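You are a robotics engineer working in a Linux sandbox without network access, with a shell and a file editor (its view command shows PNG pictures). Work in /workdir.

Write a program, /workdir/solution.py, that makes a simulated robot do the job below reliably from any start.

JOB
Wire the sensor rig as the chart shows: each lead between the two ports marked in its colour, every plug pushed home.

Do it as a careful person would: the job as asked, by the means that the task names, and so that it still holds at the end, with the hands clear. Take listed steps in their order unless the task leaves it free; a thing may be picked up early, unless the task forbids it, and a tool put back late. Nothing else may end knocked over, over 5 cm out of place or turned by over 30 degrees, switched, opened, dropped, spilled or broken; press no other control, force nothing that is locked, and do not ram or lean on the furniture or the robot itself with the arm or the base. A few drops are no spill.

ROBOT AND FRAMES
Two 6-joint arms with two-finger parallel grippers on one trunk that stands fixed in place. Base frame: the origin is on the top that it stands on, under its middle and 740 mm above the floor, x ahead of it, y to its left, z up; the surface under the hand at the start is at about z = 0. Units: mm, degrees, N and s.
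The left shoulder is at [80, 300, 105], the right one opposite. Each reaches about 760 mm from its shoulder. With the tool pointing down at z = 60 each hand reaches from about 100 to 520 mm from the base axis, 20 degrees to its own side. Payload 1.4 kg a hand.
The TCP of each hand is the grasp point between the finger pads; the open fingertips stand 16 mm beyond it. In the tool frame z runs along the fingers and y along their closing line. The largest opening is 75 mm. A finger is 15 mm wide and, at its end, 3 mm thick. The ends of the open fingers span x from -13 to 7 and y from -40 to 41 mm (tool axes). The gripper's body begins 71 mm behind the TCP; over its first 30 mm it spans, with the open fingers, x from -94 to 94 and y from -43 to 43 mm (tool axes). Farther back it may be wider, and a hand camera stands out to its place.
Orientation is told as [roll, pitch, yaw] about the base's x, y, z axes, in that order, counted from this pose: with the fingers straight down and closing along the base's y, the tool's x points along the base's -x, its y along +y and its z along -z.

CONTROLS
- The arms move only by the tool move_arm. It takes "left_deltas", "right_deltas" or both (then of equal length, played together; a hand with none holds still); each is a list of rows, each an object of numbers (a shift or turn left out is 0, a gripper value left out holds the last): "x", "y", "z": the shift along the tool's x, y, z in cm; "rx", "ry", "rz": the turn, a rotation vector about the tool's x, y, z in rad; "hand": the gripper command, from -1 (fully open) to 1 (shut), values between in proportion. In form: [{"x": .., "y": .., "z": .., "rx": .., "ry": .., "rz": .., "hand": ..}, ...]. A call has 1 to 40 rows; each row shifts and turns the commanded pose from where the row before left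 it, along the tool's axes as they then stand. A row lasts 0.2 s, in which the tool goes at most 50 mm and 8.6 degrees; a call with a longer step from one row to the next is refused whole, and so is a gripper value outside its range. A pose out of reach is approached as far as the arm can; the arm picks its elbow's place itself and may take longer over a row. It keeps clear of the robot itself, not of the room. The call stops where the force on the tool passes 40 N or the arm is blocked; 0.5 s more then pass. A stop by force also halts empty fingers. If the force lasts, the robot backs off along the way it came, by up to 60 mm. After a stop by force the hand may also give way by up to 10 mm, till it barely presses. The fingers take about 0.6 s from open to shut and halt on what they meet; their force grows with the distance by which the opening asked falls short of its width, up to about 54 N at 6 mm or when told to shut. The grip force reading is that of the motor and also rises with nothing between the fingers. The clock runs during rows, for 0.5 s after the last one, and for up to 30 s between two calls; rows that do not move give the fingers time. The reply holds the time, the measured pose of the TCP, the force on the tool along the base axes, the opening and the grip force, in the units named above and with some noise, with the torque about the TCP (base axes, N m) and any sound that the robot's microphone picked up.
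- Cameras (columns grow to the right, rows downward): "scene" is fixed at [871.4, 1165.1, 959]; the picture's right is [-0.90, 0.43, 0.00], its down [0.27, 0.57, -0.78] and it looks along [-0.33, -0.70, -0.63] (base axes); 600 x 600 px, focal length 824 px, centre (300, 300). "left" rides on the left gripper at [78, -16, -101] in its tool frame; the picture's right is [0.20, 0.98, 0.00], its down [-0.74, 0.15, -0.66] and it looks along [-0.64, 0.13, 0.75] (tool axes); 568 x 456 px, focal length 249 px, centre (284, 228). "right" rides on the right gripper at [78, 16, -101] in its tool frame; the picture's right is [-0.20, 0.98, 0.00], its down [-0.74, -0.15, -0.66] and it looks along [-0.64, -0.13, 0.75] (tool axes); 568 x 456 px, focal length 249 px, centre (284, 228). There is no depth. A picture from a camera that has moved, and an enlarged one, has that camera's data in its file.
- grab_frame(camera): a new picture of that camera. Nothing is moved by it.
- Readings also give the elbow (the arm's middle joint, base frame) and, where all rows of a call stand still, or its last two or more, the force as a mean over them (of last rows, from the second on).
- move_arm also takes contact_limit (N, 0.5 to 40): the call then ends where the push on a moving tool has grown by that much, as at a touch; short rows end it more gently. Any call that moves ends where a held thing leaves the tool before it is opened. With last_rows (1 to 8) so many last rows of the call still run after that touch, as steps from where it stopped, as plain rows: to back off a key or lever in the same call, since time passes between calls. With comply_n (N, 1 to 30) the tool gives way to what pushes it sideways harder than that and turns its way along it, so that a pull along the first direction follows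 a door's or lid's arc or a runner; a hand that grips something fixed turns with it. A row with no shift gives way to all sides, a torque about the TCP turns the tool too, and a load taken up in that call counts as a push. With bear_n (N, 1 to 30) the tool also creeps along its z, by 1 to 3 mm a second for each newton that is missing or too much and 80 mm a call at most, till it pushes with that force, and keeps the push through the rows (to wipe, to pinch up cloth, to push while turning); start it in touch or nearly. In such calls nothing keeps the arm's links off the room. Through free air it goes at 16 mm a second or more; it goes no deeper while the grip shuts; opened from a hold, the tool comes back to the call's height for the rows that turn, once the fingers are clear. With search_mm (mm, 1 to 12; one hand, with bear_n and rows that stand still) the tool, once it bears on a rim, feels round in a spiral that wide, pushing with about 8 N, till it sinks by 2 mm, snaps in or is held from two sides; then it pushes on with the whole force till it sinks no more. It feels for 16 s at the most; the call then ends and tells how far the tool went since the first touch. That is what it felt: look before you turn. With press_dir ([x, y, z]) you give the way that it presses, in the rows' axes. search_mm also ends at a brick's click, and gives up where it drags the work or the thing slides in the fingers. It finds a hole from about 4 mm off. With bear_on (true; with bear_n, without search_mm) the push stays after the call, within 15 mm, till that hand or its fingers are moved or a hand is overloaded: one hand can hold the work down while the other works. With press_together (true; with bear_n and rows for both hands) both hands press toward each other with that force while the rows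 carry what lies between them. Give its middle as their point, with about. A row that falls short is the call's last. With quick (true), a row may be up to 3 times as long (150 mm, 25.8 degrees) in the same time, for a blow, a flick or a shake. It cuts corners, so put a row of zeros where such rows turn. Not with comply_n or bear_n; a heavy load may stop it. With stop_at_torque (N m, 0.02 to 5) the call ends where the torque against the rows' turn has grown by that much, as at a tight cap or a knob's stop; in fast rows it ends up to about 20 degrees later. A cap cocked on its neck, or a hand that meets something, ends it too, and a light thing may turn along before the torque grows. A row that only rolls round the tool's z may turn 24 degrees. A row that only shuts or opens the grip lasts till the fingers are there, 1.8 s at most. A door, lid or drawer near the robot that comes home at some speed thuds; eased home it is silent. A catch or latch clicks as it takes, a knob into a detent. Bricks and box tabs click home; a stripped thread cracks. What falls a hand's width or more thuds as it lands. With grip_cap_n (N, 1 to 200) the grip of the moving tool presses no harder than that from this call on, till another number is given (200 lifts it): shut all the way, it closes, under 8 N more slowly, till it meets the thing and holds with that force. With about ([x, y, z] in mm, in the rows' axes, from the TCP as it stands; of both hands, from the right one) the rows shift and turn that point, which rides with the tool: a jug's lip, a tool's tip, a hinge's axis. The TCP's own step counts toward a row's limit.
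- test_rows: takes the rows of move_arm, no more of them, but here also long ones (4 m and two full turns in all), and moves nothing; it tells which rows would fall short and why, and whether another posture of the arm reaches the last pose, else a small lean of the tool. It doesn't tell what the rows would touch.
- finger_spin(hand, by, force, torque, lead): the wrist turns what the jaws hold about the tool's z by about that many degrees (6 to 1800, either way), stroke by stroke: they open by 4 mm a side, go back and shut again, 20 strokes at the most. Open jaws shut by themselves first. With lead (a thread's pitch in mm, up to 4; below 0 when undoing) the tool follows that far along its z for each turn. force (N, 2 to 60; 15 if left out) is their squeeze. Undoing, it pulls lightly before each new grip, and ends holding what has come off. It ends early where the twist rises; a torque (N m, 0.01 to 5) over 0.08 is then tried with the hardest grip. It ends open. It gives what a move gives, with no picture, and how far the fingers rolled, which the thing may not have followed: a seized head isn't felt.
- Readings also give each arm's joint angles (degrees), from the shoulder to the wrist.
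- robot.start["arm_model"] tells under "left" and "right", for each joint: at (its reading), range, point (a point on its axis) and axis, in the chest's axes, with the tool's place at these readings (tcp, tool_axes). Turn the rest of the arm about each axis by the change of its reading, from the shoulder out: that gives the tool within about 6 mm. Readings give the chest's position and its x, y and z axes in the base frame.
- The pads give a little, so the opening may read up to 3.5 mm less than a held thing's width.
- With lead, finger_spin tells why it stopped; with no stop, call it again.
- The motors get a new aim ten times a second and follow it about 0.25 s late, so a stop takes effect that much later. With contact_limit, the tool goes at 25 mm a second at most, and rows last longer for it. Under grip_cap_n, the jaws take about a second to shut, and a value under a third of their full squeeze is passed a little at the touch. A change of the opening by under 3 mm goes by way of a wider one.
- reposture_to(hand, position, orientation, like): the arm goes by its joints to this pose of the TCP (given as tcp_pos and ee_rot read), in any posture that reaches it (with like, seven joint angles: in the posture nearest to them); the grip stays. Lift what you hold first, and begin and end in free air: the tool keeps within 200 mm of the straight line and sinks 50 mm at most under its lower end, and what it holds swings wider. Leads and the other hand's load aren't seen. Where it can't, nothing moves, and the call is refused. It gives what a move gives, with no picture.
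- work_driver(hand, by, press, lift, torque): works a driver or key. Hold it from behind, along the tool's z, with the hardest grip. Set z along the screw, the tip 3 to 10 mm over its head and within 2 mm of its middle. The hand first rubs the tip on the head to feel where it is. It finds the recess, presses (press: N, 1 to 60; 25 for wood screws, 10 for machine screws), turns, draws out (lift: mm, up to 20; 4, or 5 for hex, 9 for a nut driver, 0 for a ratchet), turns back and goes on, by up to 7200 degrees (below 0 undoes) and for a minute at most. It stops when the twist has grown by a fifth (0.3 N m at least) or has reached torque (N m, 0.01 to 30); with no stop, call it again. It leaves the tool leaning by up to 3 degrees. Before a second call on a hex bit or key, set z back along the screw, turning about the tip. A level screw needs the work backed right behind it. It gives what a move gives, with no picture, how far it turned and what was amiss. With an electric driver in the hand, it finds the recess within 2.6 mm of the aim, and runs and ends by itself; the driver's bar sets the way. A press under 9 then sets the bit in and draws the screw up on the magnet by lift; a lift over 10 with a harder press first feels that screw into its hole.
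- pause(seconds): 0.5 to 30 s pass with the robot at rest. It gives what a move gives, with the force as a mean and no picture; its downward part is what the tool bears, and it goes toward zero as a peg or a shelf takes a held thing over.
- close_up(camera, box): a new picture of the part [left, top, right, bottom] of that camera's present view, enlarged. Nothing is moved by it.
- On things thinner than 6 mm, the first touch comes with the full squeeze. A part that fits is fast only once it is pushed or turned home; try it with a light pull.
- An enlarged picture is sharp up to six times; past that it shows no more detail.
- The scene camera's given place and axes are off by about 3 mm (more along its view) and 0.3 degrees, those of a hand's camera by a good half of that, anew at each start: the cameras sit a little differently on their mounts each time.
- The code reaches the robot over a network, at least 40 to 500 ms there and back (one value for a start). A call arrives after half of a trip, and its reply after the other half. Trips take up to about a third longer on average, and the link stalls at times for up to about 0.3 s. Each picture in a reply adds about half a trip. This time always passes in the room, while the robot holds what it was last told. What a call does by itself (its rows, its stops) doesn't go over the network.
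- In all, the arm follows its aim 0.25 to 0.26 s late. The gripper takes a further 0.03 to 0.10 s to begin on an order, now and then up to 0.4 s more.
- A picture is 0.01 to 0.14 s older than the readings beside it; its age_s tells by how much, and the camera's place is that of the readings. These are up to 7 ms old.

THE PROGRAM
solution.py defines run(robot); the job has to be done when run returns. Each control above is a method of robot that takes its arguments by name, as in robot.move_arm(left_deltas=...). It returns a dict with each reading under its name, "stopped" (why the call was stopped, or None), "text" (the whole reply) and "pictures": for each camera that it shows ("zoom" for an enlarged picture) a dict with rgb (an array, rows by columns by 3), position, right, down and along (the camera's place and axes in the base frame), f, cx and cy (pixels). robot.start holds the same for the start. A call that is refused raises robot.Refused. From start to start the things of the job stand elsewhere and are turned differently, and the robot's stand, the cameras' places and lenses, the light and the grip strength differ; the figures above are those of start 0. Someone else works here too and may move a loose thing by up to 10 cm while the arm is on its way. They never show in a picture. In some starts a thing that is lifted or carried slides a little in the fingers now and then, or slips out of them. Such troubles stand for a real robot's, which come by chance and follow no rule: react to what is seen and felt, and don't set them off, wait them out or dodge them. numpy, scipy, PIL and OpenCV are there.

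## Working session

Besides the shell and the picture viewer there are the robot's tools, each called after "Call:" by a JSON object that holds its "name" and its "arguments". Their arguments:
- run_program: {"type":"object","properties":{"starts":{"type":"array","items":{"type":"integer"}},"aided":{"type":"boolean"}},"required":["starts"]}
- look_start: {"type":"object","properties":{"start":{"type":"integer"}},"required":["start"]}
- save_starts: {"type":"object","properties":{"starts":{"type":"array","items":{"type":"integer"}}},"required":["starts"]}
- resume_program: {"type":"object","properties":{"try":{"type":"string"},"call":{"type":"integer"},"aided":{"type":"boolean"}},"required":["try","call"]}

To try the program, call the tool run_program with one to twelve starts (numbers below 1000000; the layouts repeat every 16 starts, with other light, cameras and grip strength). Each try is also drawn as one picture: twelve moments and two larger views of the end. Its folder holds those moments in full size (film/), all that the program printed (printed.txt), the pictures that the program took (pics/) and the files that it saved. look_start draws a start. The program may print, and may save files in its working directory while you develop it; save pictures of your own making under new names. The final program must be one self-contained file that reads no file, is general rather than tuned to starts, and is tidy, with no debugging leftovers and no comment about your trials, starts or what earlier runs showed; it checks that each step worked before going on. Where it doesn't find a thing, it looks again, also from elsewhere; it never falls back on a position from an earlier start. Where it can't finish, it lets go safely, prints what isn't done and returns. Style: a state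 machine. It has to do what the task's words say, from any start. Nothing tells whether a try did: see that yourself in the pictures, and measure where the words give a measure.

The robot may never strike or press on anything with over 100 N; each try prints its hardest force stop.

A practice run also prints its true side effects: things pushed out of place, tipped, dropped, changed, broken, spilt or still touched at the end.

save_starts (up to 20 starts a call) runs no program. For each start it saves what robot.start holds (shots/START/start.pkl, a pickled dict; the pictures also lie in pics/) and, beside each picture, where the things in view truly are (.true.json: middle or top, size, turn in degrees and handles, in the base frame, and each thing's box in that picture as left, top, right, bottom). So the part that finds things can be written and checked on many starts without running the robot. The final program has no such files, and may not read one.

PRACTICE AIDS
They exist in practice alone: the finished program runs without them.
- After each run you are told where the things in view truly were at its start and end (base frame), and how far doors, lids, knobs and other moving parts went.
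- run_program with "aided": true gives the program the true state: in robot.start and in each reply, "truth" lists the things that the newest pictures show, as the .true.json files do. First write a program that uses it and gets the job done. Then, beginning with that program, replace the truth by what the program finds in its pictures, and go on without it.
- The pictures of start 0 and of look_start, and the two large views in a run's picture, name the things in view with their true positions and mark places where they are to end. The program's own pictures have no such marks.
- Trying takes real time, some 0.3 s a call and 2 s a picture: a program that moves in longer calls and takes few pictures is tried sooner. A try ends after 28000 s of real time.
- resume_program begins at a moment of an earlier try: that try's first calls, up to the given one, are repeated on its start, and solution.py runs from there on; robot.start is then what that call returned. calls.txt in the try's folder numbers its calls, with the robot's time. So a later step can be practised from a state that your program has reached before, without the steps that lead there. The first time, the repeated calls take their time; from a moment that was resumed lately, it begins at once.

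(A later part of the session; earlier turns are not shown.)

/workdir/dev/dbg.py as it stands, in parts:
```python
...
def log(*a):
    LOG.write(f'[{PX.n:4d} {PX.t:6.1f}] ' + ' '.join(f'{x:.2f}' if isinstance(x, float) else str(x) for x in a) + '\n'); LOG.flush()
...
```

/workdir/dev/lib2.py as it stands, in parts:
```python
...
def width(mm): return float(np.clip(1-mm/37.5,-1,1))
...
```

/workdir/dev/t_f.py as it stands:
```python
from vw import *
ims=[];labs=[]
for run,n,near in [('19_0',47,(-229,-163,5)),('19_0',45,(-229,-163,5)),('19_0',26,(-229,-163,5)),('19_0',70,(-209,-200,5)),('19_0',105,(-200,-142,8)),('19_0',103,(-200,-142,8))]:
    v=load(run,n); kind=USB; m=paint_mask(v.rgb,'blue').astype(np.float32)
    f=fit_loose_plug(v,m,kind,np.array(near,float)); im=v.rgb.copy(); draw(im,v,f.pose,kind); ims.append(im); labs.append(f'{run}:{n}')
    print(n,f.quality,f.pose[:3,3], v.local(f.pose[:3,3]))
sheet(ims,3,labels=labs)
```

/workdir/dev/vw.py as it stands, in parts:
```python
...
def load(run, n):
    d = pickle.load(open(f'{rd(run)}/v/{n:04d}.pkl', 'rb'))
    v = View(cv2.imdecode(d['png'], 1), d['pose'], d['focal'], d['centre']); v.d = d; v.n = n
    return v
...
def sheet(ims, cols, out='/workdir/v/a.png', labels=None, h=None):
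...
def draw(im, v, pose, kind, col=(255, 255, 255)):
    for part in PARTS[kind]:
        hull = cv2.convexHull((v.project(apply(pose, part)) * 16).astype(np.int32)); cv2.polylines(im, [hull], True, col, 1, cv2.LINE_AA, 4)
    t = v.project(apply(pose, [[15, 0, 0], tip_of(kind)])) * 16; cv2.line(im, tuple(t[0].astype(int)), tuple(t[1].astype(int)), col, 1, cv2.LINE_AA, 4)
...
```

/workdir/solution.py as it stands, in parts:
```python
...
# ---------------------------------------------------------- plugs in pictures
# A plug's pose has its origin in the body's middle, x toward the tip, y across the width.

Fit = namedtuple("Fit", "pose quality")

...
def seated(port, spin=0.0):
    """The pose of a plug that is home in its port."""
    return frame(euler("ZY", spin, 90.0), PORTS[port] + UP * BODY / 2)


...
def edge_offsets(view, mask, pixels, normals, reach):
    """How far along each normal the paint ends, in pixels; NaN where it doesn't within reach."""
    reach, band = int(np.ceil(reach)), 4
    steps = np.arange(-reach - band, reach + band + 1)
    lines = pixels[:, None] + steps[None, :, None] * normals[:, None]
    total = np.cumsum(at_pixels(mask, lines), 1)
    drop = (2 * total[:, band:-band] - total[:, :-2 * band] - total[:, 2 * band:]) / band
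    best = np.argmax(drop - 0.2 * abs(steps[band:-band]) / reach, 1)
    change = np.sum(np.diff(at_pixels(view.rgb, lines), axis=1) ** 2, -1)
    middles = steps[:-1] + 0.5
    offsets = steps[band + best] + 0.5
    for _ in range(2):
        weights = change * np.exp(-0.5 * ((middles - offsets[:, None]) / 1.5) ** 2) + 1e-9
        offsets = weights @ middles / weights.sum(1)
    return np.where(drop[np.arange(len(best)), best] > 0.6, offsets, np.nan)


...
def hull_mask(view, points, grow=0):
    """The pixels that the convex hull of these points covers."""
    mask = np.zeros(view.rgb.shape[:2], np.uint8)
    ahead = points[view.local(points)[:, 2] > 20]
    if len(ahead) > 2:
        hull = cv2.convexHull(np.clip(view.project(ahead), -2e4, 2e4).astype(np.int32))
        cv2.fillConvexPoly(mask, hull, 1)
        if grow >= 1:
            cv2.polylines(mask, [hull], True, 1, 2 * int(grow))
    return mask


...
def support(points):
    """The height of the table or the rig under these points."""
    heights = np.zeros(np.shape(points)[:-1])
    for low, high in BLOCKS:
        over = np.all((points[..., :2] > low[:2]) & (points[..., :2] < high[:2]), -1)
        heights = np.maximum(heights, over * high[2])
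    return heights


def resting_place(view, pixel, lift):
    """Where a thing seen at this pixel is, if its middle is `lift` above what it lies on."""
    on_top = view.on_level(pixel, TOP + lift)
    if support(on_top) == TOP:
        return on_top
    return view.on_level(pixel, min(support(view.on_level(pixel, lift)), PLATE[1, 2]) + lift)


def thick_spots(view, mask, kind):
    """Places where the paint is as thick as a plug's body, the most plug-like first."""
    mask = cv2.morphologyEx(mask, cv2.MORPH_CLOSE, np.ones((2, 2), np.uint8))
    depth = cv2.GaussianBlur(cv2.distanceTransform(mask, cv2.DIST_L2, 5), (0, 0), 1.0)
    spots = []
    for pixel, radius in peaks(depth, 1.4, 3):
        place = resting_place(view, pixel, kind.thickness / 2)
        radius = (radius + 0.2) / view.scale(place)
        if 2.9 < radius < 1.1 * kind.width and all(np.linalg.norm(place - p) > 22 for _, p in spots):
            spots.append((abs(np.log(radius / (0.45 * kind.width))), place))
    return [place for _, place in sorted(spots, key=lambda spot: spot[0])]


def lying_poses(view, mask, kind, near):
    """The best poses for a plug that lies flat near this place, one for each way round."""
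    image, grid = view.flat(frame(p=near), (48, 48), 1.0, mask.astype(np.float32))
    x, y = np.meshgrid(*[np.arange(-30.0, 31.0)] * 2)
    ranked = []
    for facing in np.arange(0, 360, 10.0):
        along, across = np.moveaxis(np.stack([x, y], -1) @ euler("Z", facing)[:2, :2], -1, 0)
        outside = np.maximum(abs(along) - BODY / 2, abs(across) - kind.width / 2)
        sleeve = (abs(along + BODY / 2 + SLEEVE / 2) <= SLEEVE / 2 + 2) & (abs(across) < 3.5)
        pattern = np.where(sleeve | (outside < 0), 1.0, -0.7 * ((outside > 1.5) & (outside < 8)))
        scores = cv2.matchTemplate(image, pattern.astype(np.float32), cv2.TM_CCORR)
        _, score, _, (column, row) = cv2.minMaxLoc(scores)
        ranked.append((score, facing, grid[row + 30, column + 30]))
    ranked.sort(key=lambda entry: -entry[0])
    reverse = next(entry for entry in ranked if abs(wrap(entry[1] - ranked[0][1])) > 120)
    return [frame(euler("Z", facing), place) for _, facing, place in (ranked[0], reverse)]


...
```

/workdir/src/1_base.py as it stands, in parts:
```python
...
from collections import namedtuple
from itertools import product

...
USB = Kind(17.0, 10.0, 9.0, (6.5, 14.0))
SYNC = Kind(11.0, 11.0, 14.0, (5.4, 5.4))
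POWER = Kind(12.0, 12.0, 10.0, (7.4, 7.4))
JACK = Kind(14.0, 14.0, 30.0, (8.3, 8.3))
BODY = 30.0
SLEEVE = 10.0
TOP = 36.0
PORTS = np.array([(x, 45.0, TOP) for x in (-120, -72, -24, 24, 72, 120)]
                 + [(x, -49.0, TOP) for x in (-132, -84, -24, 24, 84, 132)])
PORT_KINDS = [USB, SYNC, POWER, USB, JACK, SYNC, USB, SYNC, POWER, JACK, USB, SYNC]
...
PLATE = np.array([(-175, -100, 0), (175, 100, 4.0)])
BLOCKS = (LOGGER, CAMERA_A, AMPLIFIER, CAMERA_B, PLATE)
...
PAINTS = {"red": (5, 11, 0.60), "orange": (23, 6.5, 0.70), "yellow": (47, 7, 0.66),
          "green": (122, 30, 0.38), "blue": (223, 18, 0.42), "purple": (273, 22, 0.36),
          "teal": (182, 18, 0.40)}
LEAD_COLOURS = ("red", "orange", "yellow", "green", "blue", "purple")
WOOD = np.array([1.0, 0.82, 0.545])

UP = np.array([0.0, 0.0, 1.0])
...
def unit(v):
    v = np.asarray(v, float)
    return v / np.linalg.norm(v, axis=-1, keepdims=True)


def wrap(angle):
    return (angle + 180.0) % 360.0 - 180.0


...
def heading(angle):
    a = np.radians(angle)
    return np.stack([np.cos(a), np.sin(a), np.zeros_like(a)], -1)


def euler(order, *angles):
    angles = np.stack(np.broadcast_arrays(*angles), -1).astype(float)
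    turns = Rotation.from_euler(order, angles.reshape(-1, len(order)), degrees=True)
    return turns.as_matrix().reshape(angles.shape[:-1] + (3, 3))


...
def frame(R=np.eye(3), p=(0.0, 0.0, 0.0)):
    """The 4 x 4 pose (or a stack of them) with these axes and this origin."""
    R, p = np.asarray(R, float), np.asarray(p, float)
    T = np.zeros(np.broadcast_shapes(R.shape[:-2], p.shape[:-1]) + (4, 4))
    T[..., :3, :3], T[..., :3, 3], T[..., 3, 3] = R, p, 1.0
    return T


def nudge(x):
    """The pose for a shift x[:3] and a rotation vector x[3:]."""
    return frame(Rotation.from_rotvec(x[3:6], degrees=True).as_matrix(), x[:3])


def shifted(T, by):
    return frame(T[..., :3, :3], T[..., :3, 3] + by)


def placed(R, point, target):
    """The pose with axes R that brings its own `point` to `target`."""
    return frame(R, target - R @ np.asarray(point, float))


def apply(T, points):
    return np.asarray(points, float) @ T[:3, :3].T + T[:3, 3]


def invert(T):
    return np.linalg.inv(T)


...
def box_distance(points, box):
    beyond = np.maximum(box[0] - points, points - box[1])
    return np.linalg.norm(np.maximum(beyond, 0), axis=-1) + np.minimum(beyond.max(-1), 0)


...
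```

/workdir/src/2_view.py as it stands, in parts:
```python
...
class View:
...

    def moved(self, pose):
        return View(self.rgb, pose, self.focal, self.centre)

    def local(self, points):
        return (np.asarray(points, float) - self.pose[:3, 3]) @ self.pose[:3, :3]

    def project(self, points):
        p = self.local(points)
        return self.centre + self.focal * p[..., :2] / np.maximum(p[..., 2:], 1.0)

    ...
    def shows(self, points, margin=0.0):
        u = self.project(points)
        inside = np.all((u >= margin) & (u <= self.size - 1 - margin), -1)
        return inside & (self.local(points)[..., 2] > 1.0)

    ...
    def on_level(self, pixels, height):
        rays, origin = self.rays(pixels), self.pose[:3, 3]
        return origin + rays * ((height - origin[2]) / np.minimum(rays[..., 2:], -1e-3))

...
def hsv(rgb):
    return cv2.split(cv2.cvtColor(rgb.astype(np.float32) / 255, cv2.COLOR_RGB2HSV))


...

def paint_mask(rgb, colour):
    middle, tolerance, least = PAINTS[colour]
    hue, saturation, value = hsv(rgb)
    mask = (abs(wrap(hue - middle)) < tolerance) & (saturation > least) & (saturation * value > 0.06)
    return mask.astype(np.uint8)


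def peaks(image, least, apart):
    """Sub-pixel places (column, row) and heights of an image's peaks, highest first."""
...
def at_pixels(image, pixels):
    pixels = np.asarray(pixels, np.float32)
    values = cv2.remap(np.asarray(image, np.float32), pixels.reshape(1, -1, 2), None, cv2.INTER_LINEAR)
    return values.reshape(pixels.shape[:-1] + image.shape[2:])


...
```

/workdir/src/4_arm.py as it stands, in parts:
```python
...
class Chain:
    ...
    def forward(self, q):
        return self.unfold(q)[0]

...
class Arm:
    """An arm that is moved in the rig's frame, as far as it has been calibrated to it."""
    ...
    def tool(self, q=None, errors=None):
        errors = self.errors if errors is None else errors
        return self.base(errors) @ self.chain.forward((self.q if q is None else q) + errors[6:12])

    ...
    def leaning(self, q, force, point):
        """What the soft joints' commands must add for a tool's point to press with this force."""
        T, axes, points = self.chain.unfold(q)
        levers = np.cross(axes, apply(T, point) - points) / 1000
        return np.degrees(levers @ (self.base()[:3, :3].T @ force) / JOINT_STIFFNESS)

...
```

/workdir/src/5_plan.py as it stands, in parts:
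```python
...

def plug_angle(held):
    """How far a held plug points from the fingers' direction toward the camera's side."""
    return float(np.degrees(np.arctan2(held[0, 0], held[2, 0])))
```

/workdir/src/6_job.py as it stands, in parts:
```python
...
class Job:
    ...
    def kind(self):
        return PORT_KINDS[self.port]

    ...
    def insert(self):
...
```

View /workdir/v/a.png

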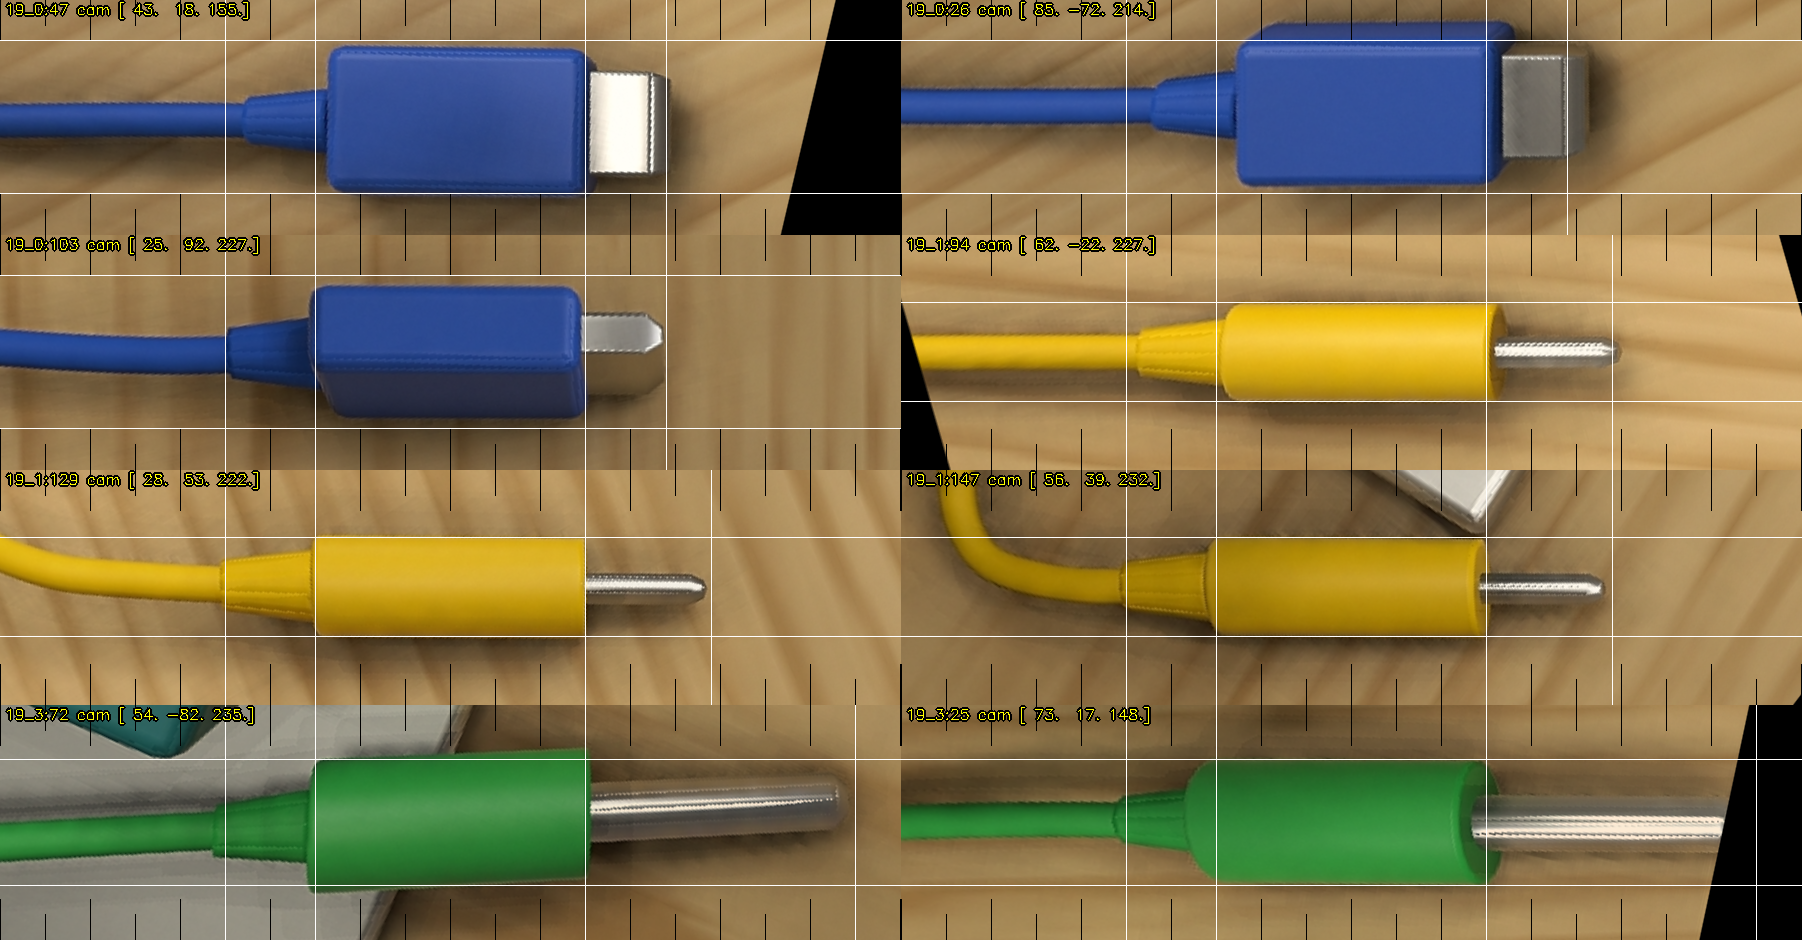

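```bash
cd /workdir; python3 -c "
import json
for t in json.load(open('shots/0/pics/000_scene.true.json'))['things']:
    if 'lead' not in t['name'] and 'plug' not in t['name']: print({k:v for k,v in t.items() if k!='box'})
" | cut -c1-600 | head -14; python3 - <<'E'
import pickle,glob,numpy as np
np.set_printoptions(precision=2,suppress=True)
import sys; sys.path.insert(0,'dev')
from vw import *
class R: pass
r=R(); r.start=pickle.load(open('/workdir/shots/0/start.pkl','rb')); A=Arm(r,'left',[])
for d in sorted(glob.glob('runs/018_*')):
    M=pickle.load(open(d+'/moves.pkl','rb')); E=np.array([q-p[-1] for n,p,s,l,q,r,rest in M]); Z=np.array([(A.chain.forward(q)-A.chain.forward(p[-1]))[:3,3] for n,p,s,l,q,r,rest in M])
    print(d[-7:],E.mean(0),E.std(0),Z.mean(0),Z.std(0))
E
```

```text
_start0 [-0.06 -0.04  0.06  0.08 -0.16 -0.15] [0.19 0.32 0.4  0.26 0.23 0.13] [-0.35  0.17 -0.04] [0.96 0.83 0.79]
_start1 [ 0.06  0.02 -0.08  0.04 -0.04 -0.  ] [0.25 0.21 0.32 0.21 0.34 0.26] [ 0.27 -0.34  0.35] [0.6  1.03 0.73]
start10 [-0.06 -0.06  0.1  -0.14 -0.12 -0.1 ] [0.17 0.32 0.39 0.35 0.25 0.26] [0.09 0.02 0.01] [0.87 0.83 1.26]
start12 [-0.07 -0.15  0.15 -0.06 -0.13 -0.12] [0.1  0.29 0.32 0.38 0.22 0.26] [-0.29  0.42  0.04] [0.59 0.59 0.64]
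_start2 [-0.    0.01 -0.08  0.09 -0.02 -0.05] [0.09 0.23 0.17 0.12 0.15 0.13] [-0.11 -0.05  0.31] [0.46 0.69 0.97]
_start3 [-0.04 -0.13  0.11 -0.1  -0.06 -0.01] [0.16 0.32 0.34 0.23 0.22 0.17] [-0.06  0.04  0.3 ] [0.61 0.91 0.87]
_start4 [ 0.02 -0.07  0.09 -0.03 -0.01  0.04] [0.13 0.39 0.44 0.31 0.19 0.22] [-0.19 -0.2   0.19] [0.55 1.05 0.7 ]
_start5 [ 0.12 -0.09  0.04  0.01  0.09  0.24] [0.26 0.45 0.62 0.29 0.24 0.24] [ 0.13 -0.61  0.29] [0.93 1.73 1.23]
_start6 [-0.3   0.37 -0.2  -0.01 -0.14 -0.22] [0.42 0.33 0.4  0.3  0.27 0.35] [ 1.96  0.67 -0.55] [1.44 1.24 1.17]
_start7 [ 0.04  0.12 -0.14  0.07 -0.    0.01] [0.11 0.2  0.22 0.19 0.17 0.13] [ 0.25 -0.4   0.07] [0.52 0.56 0.99]
_start8 [ 0.01  0.05  0.14 -0.12 -0.04  0.04] [0.15 0.37 0.39 0.38 0.17 0.26] [ 0.11 -0.03 -0.75] [1.29 0.92 1.44]
_start9 [ 0.   -0.03  0.03 -0.12 -0.06  0.  ] [0.18 0.33 0.4  0.33 0.29 0.23] [ 0.29 -0.16 -0.1 ] [0.62 0.96 1.23]
```

```bash
cd /workdir; cat > src/3_plug.py <<'E'
# ---------------------------------------------------------- plugs in pictures
# A plug's pose has its origin in the body's middle, x toward the tip, y across the width.

Fit = namedtuple("Fit", "pose quality")

# The place between the pads where a plug is taken, in the tool's frame.
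PINCH = np.array([-4.0, 0.0, 11.0])


def plug_parts(kind):
    """Points whose convex hulls are the body, the cable's sleeve and the metal tip."""
    def ring(x, radius):
        return heading(np.arange(0, 360, 15.0))[:, [2, 0, 1]] * radius + [x, 0, 0]

    ends, metal = (BODY / 2, BODY / 2 + kind.tip), np.array(kind.rim) / 2 - 1
    if kind is USB:
        ball = unit([v for v in product((0, 1, 2), repeat=3) if max(v) == 2])
        corner = np.array([BODY, kind.width, kind.thickness]) / 2 - 1.9 + 1.7 * ball
        body = np.vstack([corner * signs for signs in product((-1, 1), repeat=3)])
        tip = np.array(list(product(ends, (-metal[1], metal[1]), (-metal[0], metal[0]))))
    else:
        body = np.vstack([ring(end * (BODY / 2 - 0.1 - inset), kind.width / 2 - 0.75 + inset)
                          for end in (-1, 1) for inset in (0, 0.6)])
        tip = np.vstack([ring(x, metal[0]) for x in ends])
    return body, np.vstack([ring(-BODY / 2, 3.6), ring(-BODY / 2 - SLEEVE, 2.3)]), tip


PARTS = {kind: plug_parts(kind) for kind in (USB, SYNC, POWER, JACK)}


def tip_of(kind):
    return np.array([BODY / 2 + kind.tip, 0.0, 0.0])


def seated(port, spin=0.0):
    """The pose of a plug that is home in its port."""
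    return frame(euler("ZY", spin, 90.0), PORTS[port] + UP * BODY / 2)


def plug_angle(held):
    """How far a held plug points from the fingers' direction toward the camera's side."""
    return float(np.degrees(np.arctan2(held[0, 0], held[2, 0])))


def outline(view, pose, kind):
    """Points of the plug's model on the paint's outline, and the outward directions in the picture."""
    hulls = []
    for part in PARTS[kind]:
        pixels = view.project(apply(pose, part)).astype(np.float32)
        order = cv2.convexHull(pixels, returnPoints=False)[:, 0]
        hulls.append((part[np.r_[order, order[0]]], pixels[np.r_[order, order[0]]]))
    if apply(invert(pose), view.pose[:3, 3])[0] < BODY / 2:
        hulls.pop()
    scale, points, normals = view.scale(pose[:3, 3]), [], []
    for loop, pixels in hulls[:2]:
        sides = np.diff(pixels, axis=0)
        walked = np.r_[0, np.cumsum(np.linalg.norm(sides, axis=1) + 1e-6)]
        marks = np.arange(0, walked[-1], 1.3 * scale)
        side = np.searchsorted(walked, marks, "right") - 1
        share = ((marks - walked[side]) / np.diff(walked)[side])[:, None]
        free = np.array([all(cv2.pointPolygonTest(other, place, True) < -0.8 * scale
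                             for _, other in hulls if other is not pixels)
                         for place in (pixels[side] + share * sides[side]).tolist()])
        points.append((loop[side] + share * (loop[side + 1] - loop[side]))[free])
        normals.append(unit(sides[side][:, ::-1] * [1, -1] + 1e-9)[free])
    return np.vstack(points), np.vstack(normals)


def edge_offsets(view, mask, pixels, normals, reach):
    """How far along each normal the paint ends, in pixels; NaN where it doesn't within reach."""
    reach, band = int(np.ceil(reach)), 4
    steps = np.arange(-reach - band, reach + band + 1)
    lines = pixels[:, None] + steps[None, :, None] * normals[:, None]
    total = np.cumsum(at_pixels(mask, lines), 1)
    drop = (2 * total[:, band:-band] - total[:, :-2 * band] - total[:, 2 * band:]) / band
    best = np.argmax(drop - 0.2 * abs(steps[band:-band]) / reach, 1)
    change = np.sum(np.diff(at_pixels(view.shades, lines), axis=1) ** 2, -1)
    middles = steps[:-1] + 0.5
    offsets = steps[band + best] + 0.5
    for _ in range(2):
        weights = change * np.exp(-0.5 * ((middles - offsets[:, None]) / 1.5) ** 2) + 1e-9
        offsets = weights @ middles / weights.sum(1)
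    return np.where(drop[np.arange(len(best)), best] > 0.6, offsets, np.nan)


def fit_outline(view, mask, kind, expected, spread, start=(0, 0, 0, 0, 0, 0)):
    """Fit the plug's outline to the paint, with its pose within about `spread` of `expected`."""
    x, quality = np.array(start, float), 0.0
    for reach in (4.0, 2.5, 1.2, 0.7):
        pose = expected @ nudge(x)
        if not view.shows(pose[:3, 3]) or view.local(pose[:3, 3])[2] < 60:
            return Fit(pose, 0.0)
        points, normals = outline(view, pose, kind)
        scale, pixels = view.scale(pose[:3, 3]), view.project(apply(pose, points))
        offsets = edge_offsets(view, mask, pixels, normals, max(reach * scale, 2))
        found = np.isfinite(offsets)
        if found.sum() < 12:
            return Fit(pose, 0.0)
        hidden = ~found & (at_pixels(mask, pixels) == UNSURE)
        levels, noise = (np.sum(pixels * normals, 1) + offsets)[found], max(0.14 * reach * scale, 0.7)

        def misses(y):
            off = np.sum(view.project(apply(expected @ nudge(y), points[found])) * normals[found], 1) - levels
            return np.r_[np.sign(off) * np.sqrt(np.log1p((off / noise) ** 2)), 2.5 * y / spread]

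        result = least_squares(misses, x, x_scale=[1, 1, 1, 4, 3, 3], max_nfev=8, ftol=1e-3)
        x, quality = result.x, np.sum(abs(result.fun[:-6]) < 1.4) / (len(points) - 0.6 * hidden.sum())
    return Fit(expected @ nudge(x), quality)


def hull_mask(view, points, grow=0):
    """The pixels that the convex hull of these points covers."""
    mask = np.zeros(view.rgb.shape[:2], np.uint8)
    ahead = points[view.local(points)[:, 2] > 20]
    if len(ahead) > 2:
        hull = cv2.convexHull(np.clip(view.project(ahead), -2e4, 2e4).astype(np.int32))
        cv2.fillConvexPoly(mask, hull, 1)
        if grow >= 1:
            cv2.polylines(mask, [hull], True, 1, 2 * int(grow))
    return mask > 0


def support(points):
    """The height of the table or the rig under these points."""
    heights = np.zeros(np.shape(points)[:-1])
    for low, high in BLOCKS:
        over = np.all((points[..., :2] > low[:2]) & (points[..., :2] < high[:2]), -1)
        heights = np.maximum(heights, over * high[2])
    return heights


def resting_place(view, pixel, lift):
    """Where a thing seen at this pixel is, if its middle is `lift` above what it lies on."""
    on_top = view.on_level(pixel, TOP + lift)
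    if support(on_top) == TOP:
        return on_top
    return view.on_level(pixel, min(support(view.on_level(pixel, lift)), PLATE[1, 2]) + lift)


def lowered(view, pose, kind):
    """The pose moved along the line of sight until the plug rests on something, if that is near."""
    sight = pose[:3, 3] - view.pose[:3, 3]
    shifts = np.arange(-0.3, 0.07, 0.002)[:, None] * sight
    points = apply(pose, np.vstack([part[::3] for part in PARTS[kind]])) + shifts[:, None]
    depth = np.max([-points[..., 2]] + [-1.5 - box_distance(points, block) for block in BLOCKS[:-1]]
                   + [-box_distance(points, PLATE)], 0).max(-1)
    return shifted(pose, shifts[np.argmax(depth > 0)]) if depth.max() > 0 else pose


def thick_spots(view, mask, kind):
    """Places where the paint is as thick as a plug's body, the most plug-like first."""
    mask = cv2.morphologyEx((mask > UNSURE).astype(np.uint8), cv2.MORPH_CLOSE, np.ones((2, 2), np.uint8))
    depth = cv2.GaussianBlur(cv2.distanceTransform(mask, cv2.DIST_L2, 5), (0, 0), 1.0)
    spots = []
    for pixel, radius in peaks(depth, 1.4, 3):
        place = resting_place(view, pixel, kind.thickness / 2)
        radius = (radius + 0.2) / view.scale(place)
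        if 2.9 < radius < 1.1 * kind.width and all(np.linalg.norm(place - p) > 22 for _, p in spots):
            spots.append((abs(np.log(radius / (0.45 * kind.width))), place))
    return [place for _, place in sorted(spots, key=lambda spot: spot[0])]


def lying_poses(view, mask, kind, near):
    """The best poses for a plug that lies flat near this place, one for each way round."""
    image, grid = view.flat(frame(p=near), (48, 48), 1.0, mask.astype(np.float32))
    x, y = np.meshgrid(*[np.arange(-30.0, 31.0)] * 2)
    ranked = []
    for facing in np.arange(0, 360, 10.0):
        along, across = np.moveaxis(np.stack([x, y], -1) @ euler("Z", facing)[:2, :2], -1, 0)
        outside = np.maximum(abs(along) - BODY / 2, abs(across) - kind.width / 2)
        sleeve = (abs(along + BODY / 2 + SLEEVE / 2) <= SLEEVE / 2 + 2) & (abs(across) < 3.5)
        pattern = np.where(sleeve | (outside < 0), 1.0, -0.7 * ((outside > 1.5) & (outside < 8)))
        scores = cv2.matchTemplate(image, pattern.astype(np.float32), cv2.TM_CCORR)
        _, score, _, (column, row) = cv2.minMaxLoc(scores)
        ranked.append((score, facing, grid[row + 30, column + 30]))
    ranked.sort(key=lambda entry: -entry[0])
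    reverse = next(entry for entry in ranked if abs(wrap(entry[1] - ranked[0][1])) > 120)
    return [frame(euler("Z", facing), resting_place(view, view.project(place), kind.thickness / 2))
            for _, facing, place in (ranked[0], reverse)]


def fit_loose_plug(view, mask, kind, near):
    """The pose of a loose plug near this place: lying flat, or else on its edge or leaning."""
    def best(*fits):
        return max(fits, key=lambda fit: fit.quality)

    flat, rolls = lying_poses(view, mask, kind, near), 1.0 if kind is USB else 0.01
    spread = np.array([30, 30, 1.2, 5 * rolls, 3, 30])
    fit = best(*(fit_outline(view, mask, kind, pose, spread) for pose in flat))
    if kind is USB and fit.quality < 0.85:
        edge = frame(euler("X", 90.0), UP * (kind.width - kind.thickness) / 2)
        fit = best(fit, *(fit_outline(view, mask, kind, pose @ edge, spread[[0, 2, 1, 3, 5, 4]]) for pose in flat))
    if fit.quality < 0.75:
        spread = np.array([30, 30, 20, 80 * rolls, 40, 30])
        leans = [(0, 35), (0, -35)] + [(45, 0), (-45, 0)] * (kind is USB)
        other = best(*(fit_outline(view, mask, kind, pose, spread, [0, 0, 0, roll, pitch, 0])
                       for pose in flat for roll, pitch in leans))
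        if other.quality > fit.quality + 0.1:
            return Fit(lowered(view, other.pose, kind), other.quality)
    return fit


def contrast(view, direction, blur):
    """How sharply the picture changes along this direction, from 0 to 1."""
    shades = cv2.GaussianBlur(np.log(view.shades + 12), (0, 0), blur)
    slope = sum(cv2.Sobel(shades, cv2.CV_32F, *order) * part / 8 for order, part in zip(((1, 0), (0, 1)), direction))
    step = 2.5 * blur * np.linalg.norm(slope, axis=-1)
    return step / (step + 0.25)


def fit_held_plug(view, mask, kind, tool, expected, spread):
    """The held plug's pose in the tool's frame, from the edges that run across it.

    It may differ from the expected pose by about `spread`: in its angle, along its axis,
    toward the camera and toward a finger.  The quality is how much of it shows the paint.
    """
    on_edge = abs(expected[1, 1]) < 0.7
    roll = frame(euler("X", 90.0 * on_edge))
    expected, camera = expected @ invert(roll), apply(invert(tool), view.pose[:3, 3])
    wide, high = np.array([kind.width, kind.thickness][::-1 if on_edge else 1]) / 2 - 0.3
    side, across = np.sign(apply(invert(expected), camera)[2]), np.linspace(-0.6, 0.75, 7)

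    def rim(x, wide, high, round_=kind is not USB):
        return np.stack(np.broadcast_arrays(x, wide * across, side * high * np.sqrt(1 - round_ * across ** 2)), -1)

    end = BODY / 2 - 0.3
    marks = np.array([rim(end, wide, high), rim(end, wide, -high), rim(-end, wide, high),
                      rim(-BODY / 2 - SLEEVE, 2.3, 2.3, True), rim(BODY / 2 + kind.tip - 0.3, 1.0, 0.5),
                      rim(np.linspace(-12, 12, 7), 0.0, high)]
                     + [[(x, y, 0) for x in np.linspace(9, 14, 7)] for y in (-wide - 0.2, wide + 0.2)])
    middle, ahead = view.project(apply(tool @ expected, [(0, 0, 0), (5, 0, 0)]))
    along, scale = unit(ahead - middle), view.scale(apply(tool, PINCH))
    sight = unit(expected[:3, 3] - camera) * [1, 0, 1]
    best, grids = np.zeros(4), [(np.arange(-2.6, 2.61, 2.5 / spread[0]) * spread[0], np.arange(-14, 14.1, 0.8), [0], [0]),
                                (np.arange(-4, 4.1, 0.8), np.arange(-1.5, 1.6, 0.25), range(-6, 7, 2), np.arange(-2, 2.1, 0.5))]
    for grid, blur in zip(grids, (0.7 * scale, 0.25 * scale)):
        x = best + np.array(list(product(*grid)))
        poses = frame(euler("Y", x[:, 0]) @ expected[:3, :3], expected[:3, 3])
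        shift = x[:, 1:2] * poses[:, :3, 0] + x[:, 2:3] * sight + x[:, 3:] * [0, 1, 0]
        poses = shifted(poses, shift)
        pixels = view.project(np.einsum("nij,kmj->knmi", tool[:3, :3] @ poses[:, :3, :3], marks)
                              + apply(tool, poses[:, :3, 3])[:, None])
        face_shows = np.sum((camera - poses[:, :3, 3]) * poses[:, :3, 0], -1) > BODY / 2
        front = np.where(face_shows[:, None, None], pixels[1], pixels[0])
        edges, flanks = contrast(view, along, blur), contrast(view, along[::-1] * [1, -1], blur)
        paint = at_pixels(mask, pixels[5]).mean(-1)
        ending = (at_pixels(mask, front - 3 * blur * along) - at_pixels(mask, front + 3 * blur * along)).mean(-1)
        scores = 8 * paint + 8 * ending + sum(weight * at_pixels(image, places).mean(-1) for weight, image, places in (
            (14, edges, front), (18, edges, pixels[2]), (8, edges, pixels[3]), (6, edges, pixels[4]),
            (6, flanks, pixels[6]), (6, flanks, pixels[7])))
        off = np.c_[x[:, 0], (shift @ expected[:3, :3])[:, [0, 2, 1]]] / spread
        scores -= 0.5 * np.sum(off ** 2, -1)
        best = x[np.argmax(scores)]
    weights = np.exp(2 * (scores - scores.max()))
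    pose = np.tensordot(weights / weights.sum(), poses, 1)
    return Fit(frame(Rotation.from_matrix(pose[:3, :3]).as_matrix(), pose[:3, 3]) @ roll, paint[np.argmax(scores)])


E
python3 - <<'E'
s=open('/workdir/src/2_view.py').read()
s=s.replace('''    def moved(self, pose):''','''    @cached_property
    def shades(self):
        return self.rgb.astype(np.float32)

    def moved(self, pose):''')
s=s.replace('''def paint_mask(rgb, colour):
    middle, tolerance, least = PAINTS[colour]
    hue, saturation, value = hsv(rgb)
    mask = (abs(wrap(hue - middle)) < tolerance)''','''def paint_mask(rgb, colour, leeway=0.0):
    middle, tolerance, least = PAINTS[colour]
    hue, saturation, value = hsv(rgb)
    mask = (abs(wrap(hue - middle)) < tolerance + leeway)''')
s=s.replace('''    values = cv2.remap(np.asarray(image, np.float32), pixels.reshape(1, -1, 2), None, cv2.INTER_LINEAR)''','''    rows = pixels.reshape(len(pixels) if pixels.ndim > 2 else 1, -1, 2)
    values = cv2.remap(np.asarray(image, np.float32), rows, None, cv2.INTER_LINEAR)''')
open('/workdir/src/2_view.py','w').write(s)
s=open('/workdir/src/1_base.py').read()
s=s.replace("from itertools import product","from functools import cached_property\nfrom itertools import product")
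s=s.replace("WOOD = np","# In a map of a paint, the value of pixels that tell nothing either way.\nUNSURE = 0.5\nWOOD = np")
open('/workdir/src/1_base.py','w').write(s)
s=open('/workdir/src/5_plan.py').read()
s=s[:s.index("def plug_angle(held):")]
open('/workdir/src/5_plan.py','w').write(s)
E
cd dev; cat > t_h.py <<'E'
from vw import *
import time
ims=[];labs=[]
def sq(phi): return placed(euler('Y',phi-90.),[0,0,0],PINCH)
for run,n,phi,sp in [('19_0',74,80,10),('19_0',81,22,14),('19_0',83,22,14),('19_1',87,-115,10),('19_1',102,76,10),('19_1',109,40,14),('19_1',118,22,14),('19_1',122,22,14),('19_1',136,83,10),('19_1',153,68,10),('19_3',29,90,10),('19_3',37,22,14),('19_3',41,22,14),('19_3',67,90,10),('19_3',78,85,10)]:
    v=load(run,n); kind=PORT_KINDS[v.d['port']]; t=time.time()
    f=fit_held_plug(v,paint_mask(v.rgb,v.d['colour'],10),kind,v.d['tool'],sq(phi),np.array([sp,5,4,1.5]))
    im=v.rgb.copy(); draw(im,v,v.d['tool']@f.pose,kind); ims.append(im); labs.append(f'{run}:{n}')
    print(run,n,round(float(f.quality),2),'phi',round(plug_angle(f.pose),1),f.pose[:3,3],'tip',apply(f.pose,tip_of(kind)),round(time.time()-t,2))
sheet([i[:,130:440] for i in ims],8,labels=labs,h=380)
E
python3 t_h.py; python3 t_f.py >/dev/null; python3 t_f.py; python3 t_h.py >/dev/null
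```

```text
19_0 74 1.0 phi 94.8 [ 1.77  0.66 14.55] tip [25.68  0.66 12.54] 0.49
19_0 81 1.0 phi 23.9 [-4.32  0.41 17.26] tip [ 5.41  0.41 39.2 ] 0.44
19_0 83 1.0 phi 18.5 [-2.59  0.2  14.9 ] tip [ 5.02  0.2  37.66] 0.43
19_1 87 1.0 phi -111.3 [-6.33  0.2   8.38] tip [-33.35   0.2   -2.15] 0.43
19_1 102 1.0 phi 73.6 [-0.95  0.75 12.95] tip [26.87  0.75 21.15] 0.42
19_1 109 1.0 phi 54.9 [-0.71  1.   12.74] tip [23.03  1.   29.4 ] 0.43
19_1 118 1.0 phi 25.0 [-3.13  0.98 13.09] tip [ 9.14  0.98 39.37] 0.43
19_1 122 1.0 phi 20.4 [-1.13  0.65 10.04] tip [ 8.96  0.65 37.23] 0.44
19_1 136 1.0 phi 77.8 [-3.3   0.25 10.74] tip [25.04  0.25 16.87] 0.43
19_1 153 1.0 phi 58.3 [-2.3   0.58 16.54] tip [22.38  0.58 31.77] 0.42
19_3 29 1.0 phi 88.4 [-1.37  0.48  9.52] tip [43.62  0.48 10.75] 0.42
19_3 37 1.0 phi 17.2 [-1.01  1.34 12.99] tip [12.27  1.34 55.99] 0.43
19_3 41 1.0 phi 19.1 [-1.58  1.38 13.94] tip [13.13  1.38 56.47] 0.44
19_3 67 0.43 phi 107.3 [-5.41  1.27 12.88] tip [37.54  1.27 -0.54] 0.42
19_3 78 0.43 phi 86.5 [-8.4   1.46 15.26] tip [36.52  1.46 18.03] 0.42
47 0.9130434782608695 [-223.39 -161.58    4.66] [  0.93 -38.72 161.97]
45 0.9753086419753086 [-225.73 -165.61    3.91] [ -72.7  -118.11  197.85]
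26 0.9014084507042254 [-225.06 -163.82    4.19] [ -3.32 -99.14 225.22]
70 0.8405797101449275 [-204.84 -198.1     4.8 ] [ -0.04 -33.16 169.56]
105 0.8095238095238095 [-199.35 -143.86    7.47] [ -2.19 -27.02 166.11]
103 0.7246376811594203 [-197.81 -143.48    8.56] [  2.03 -96.19 226.65]
```

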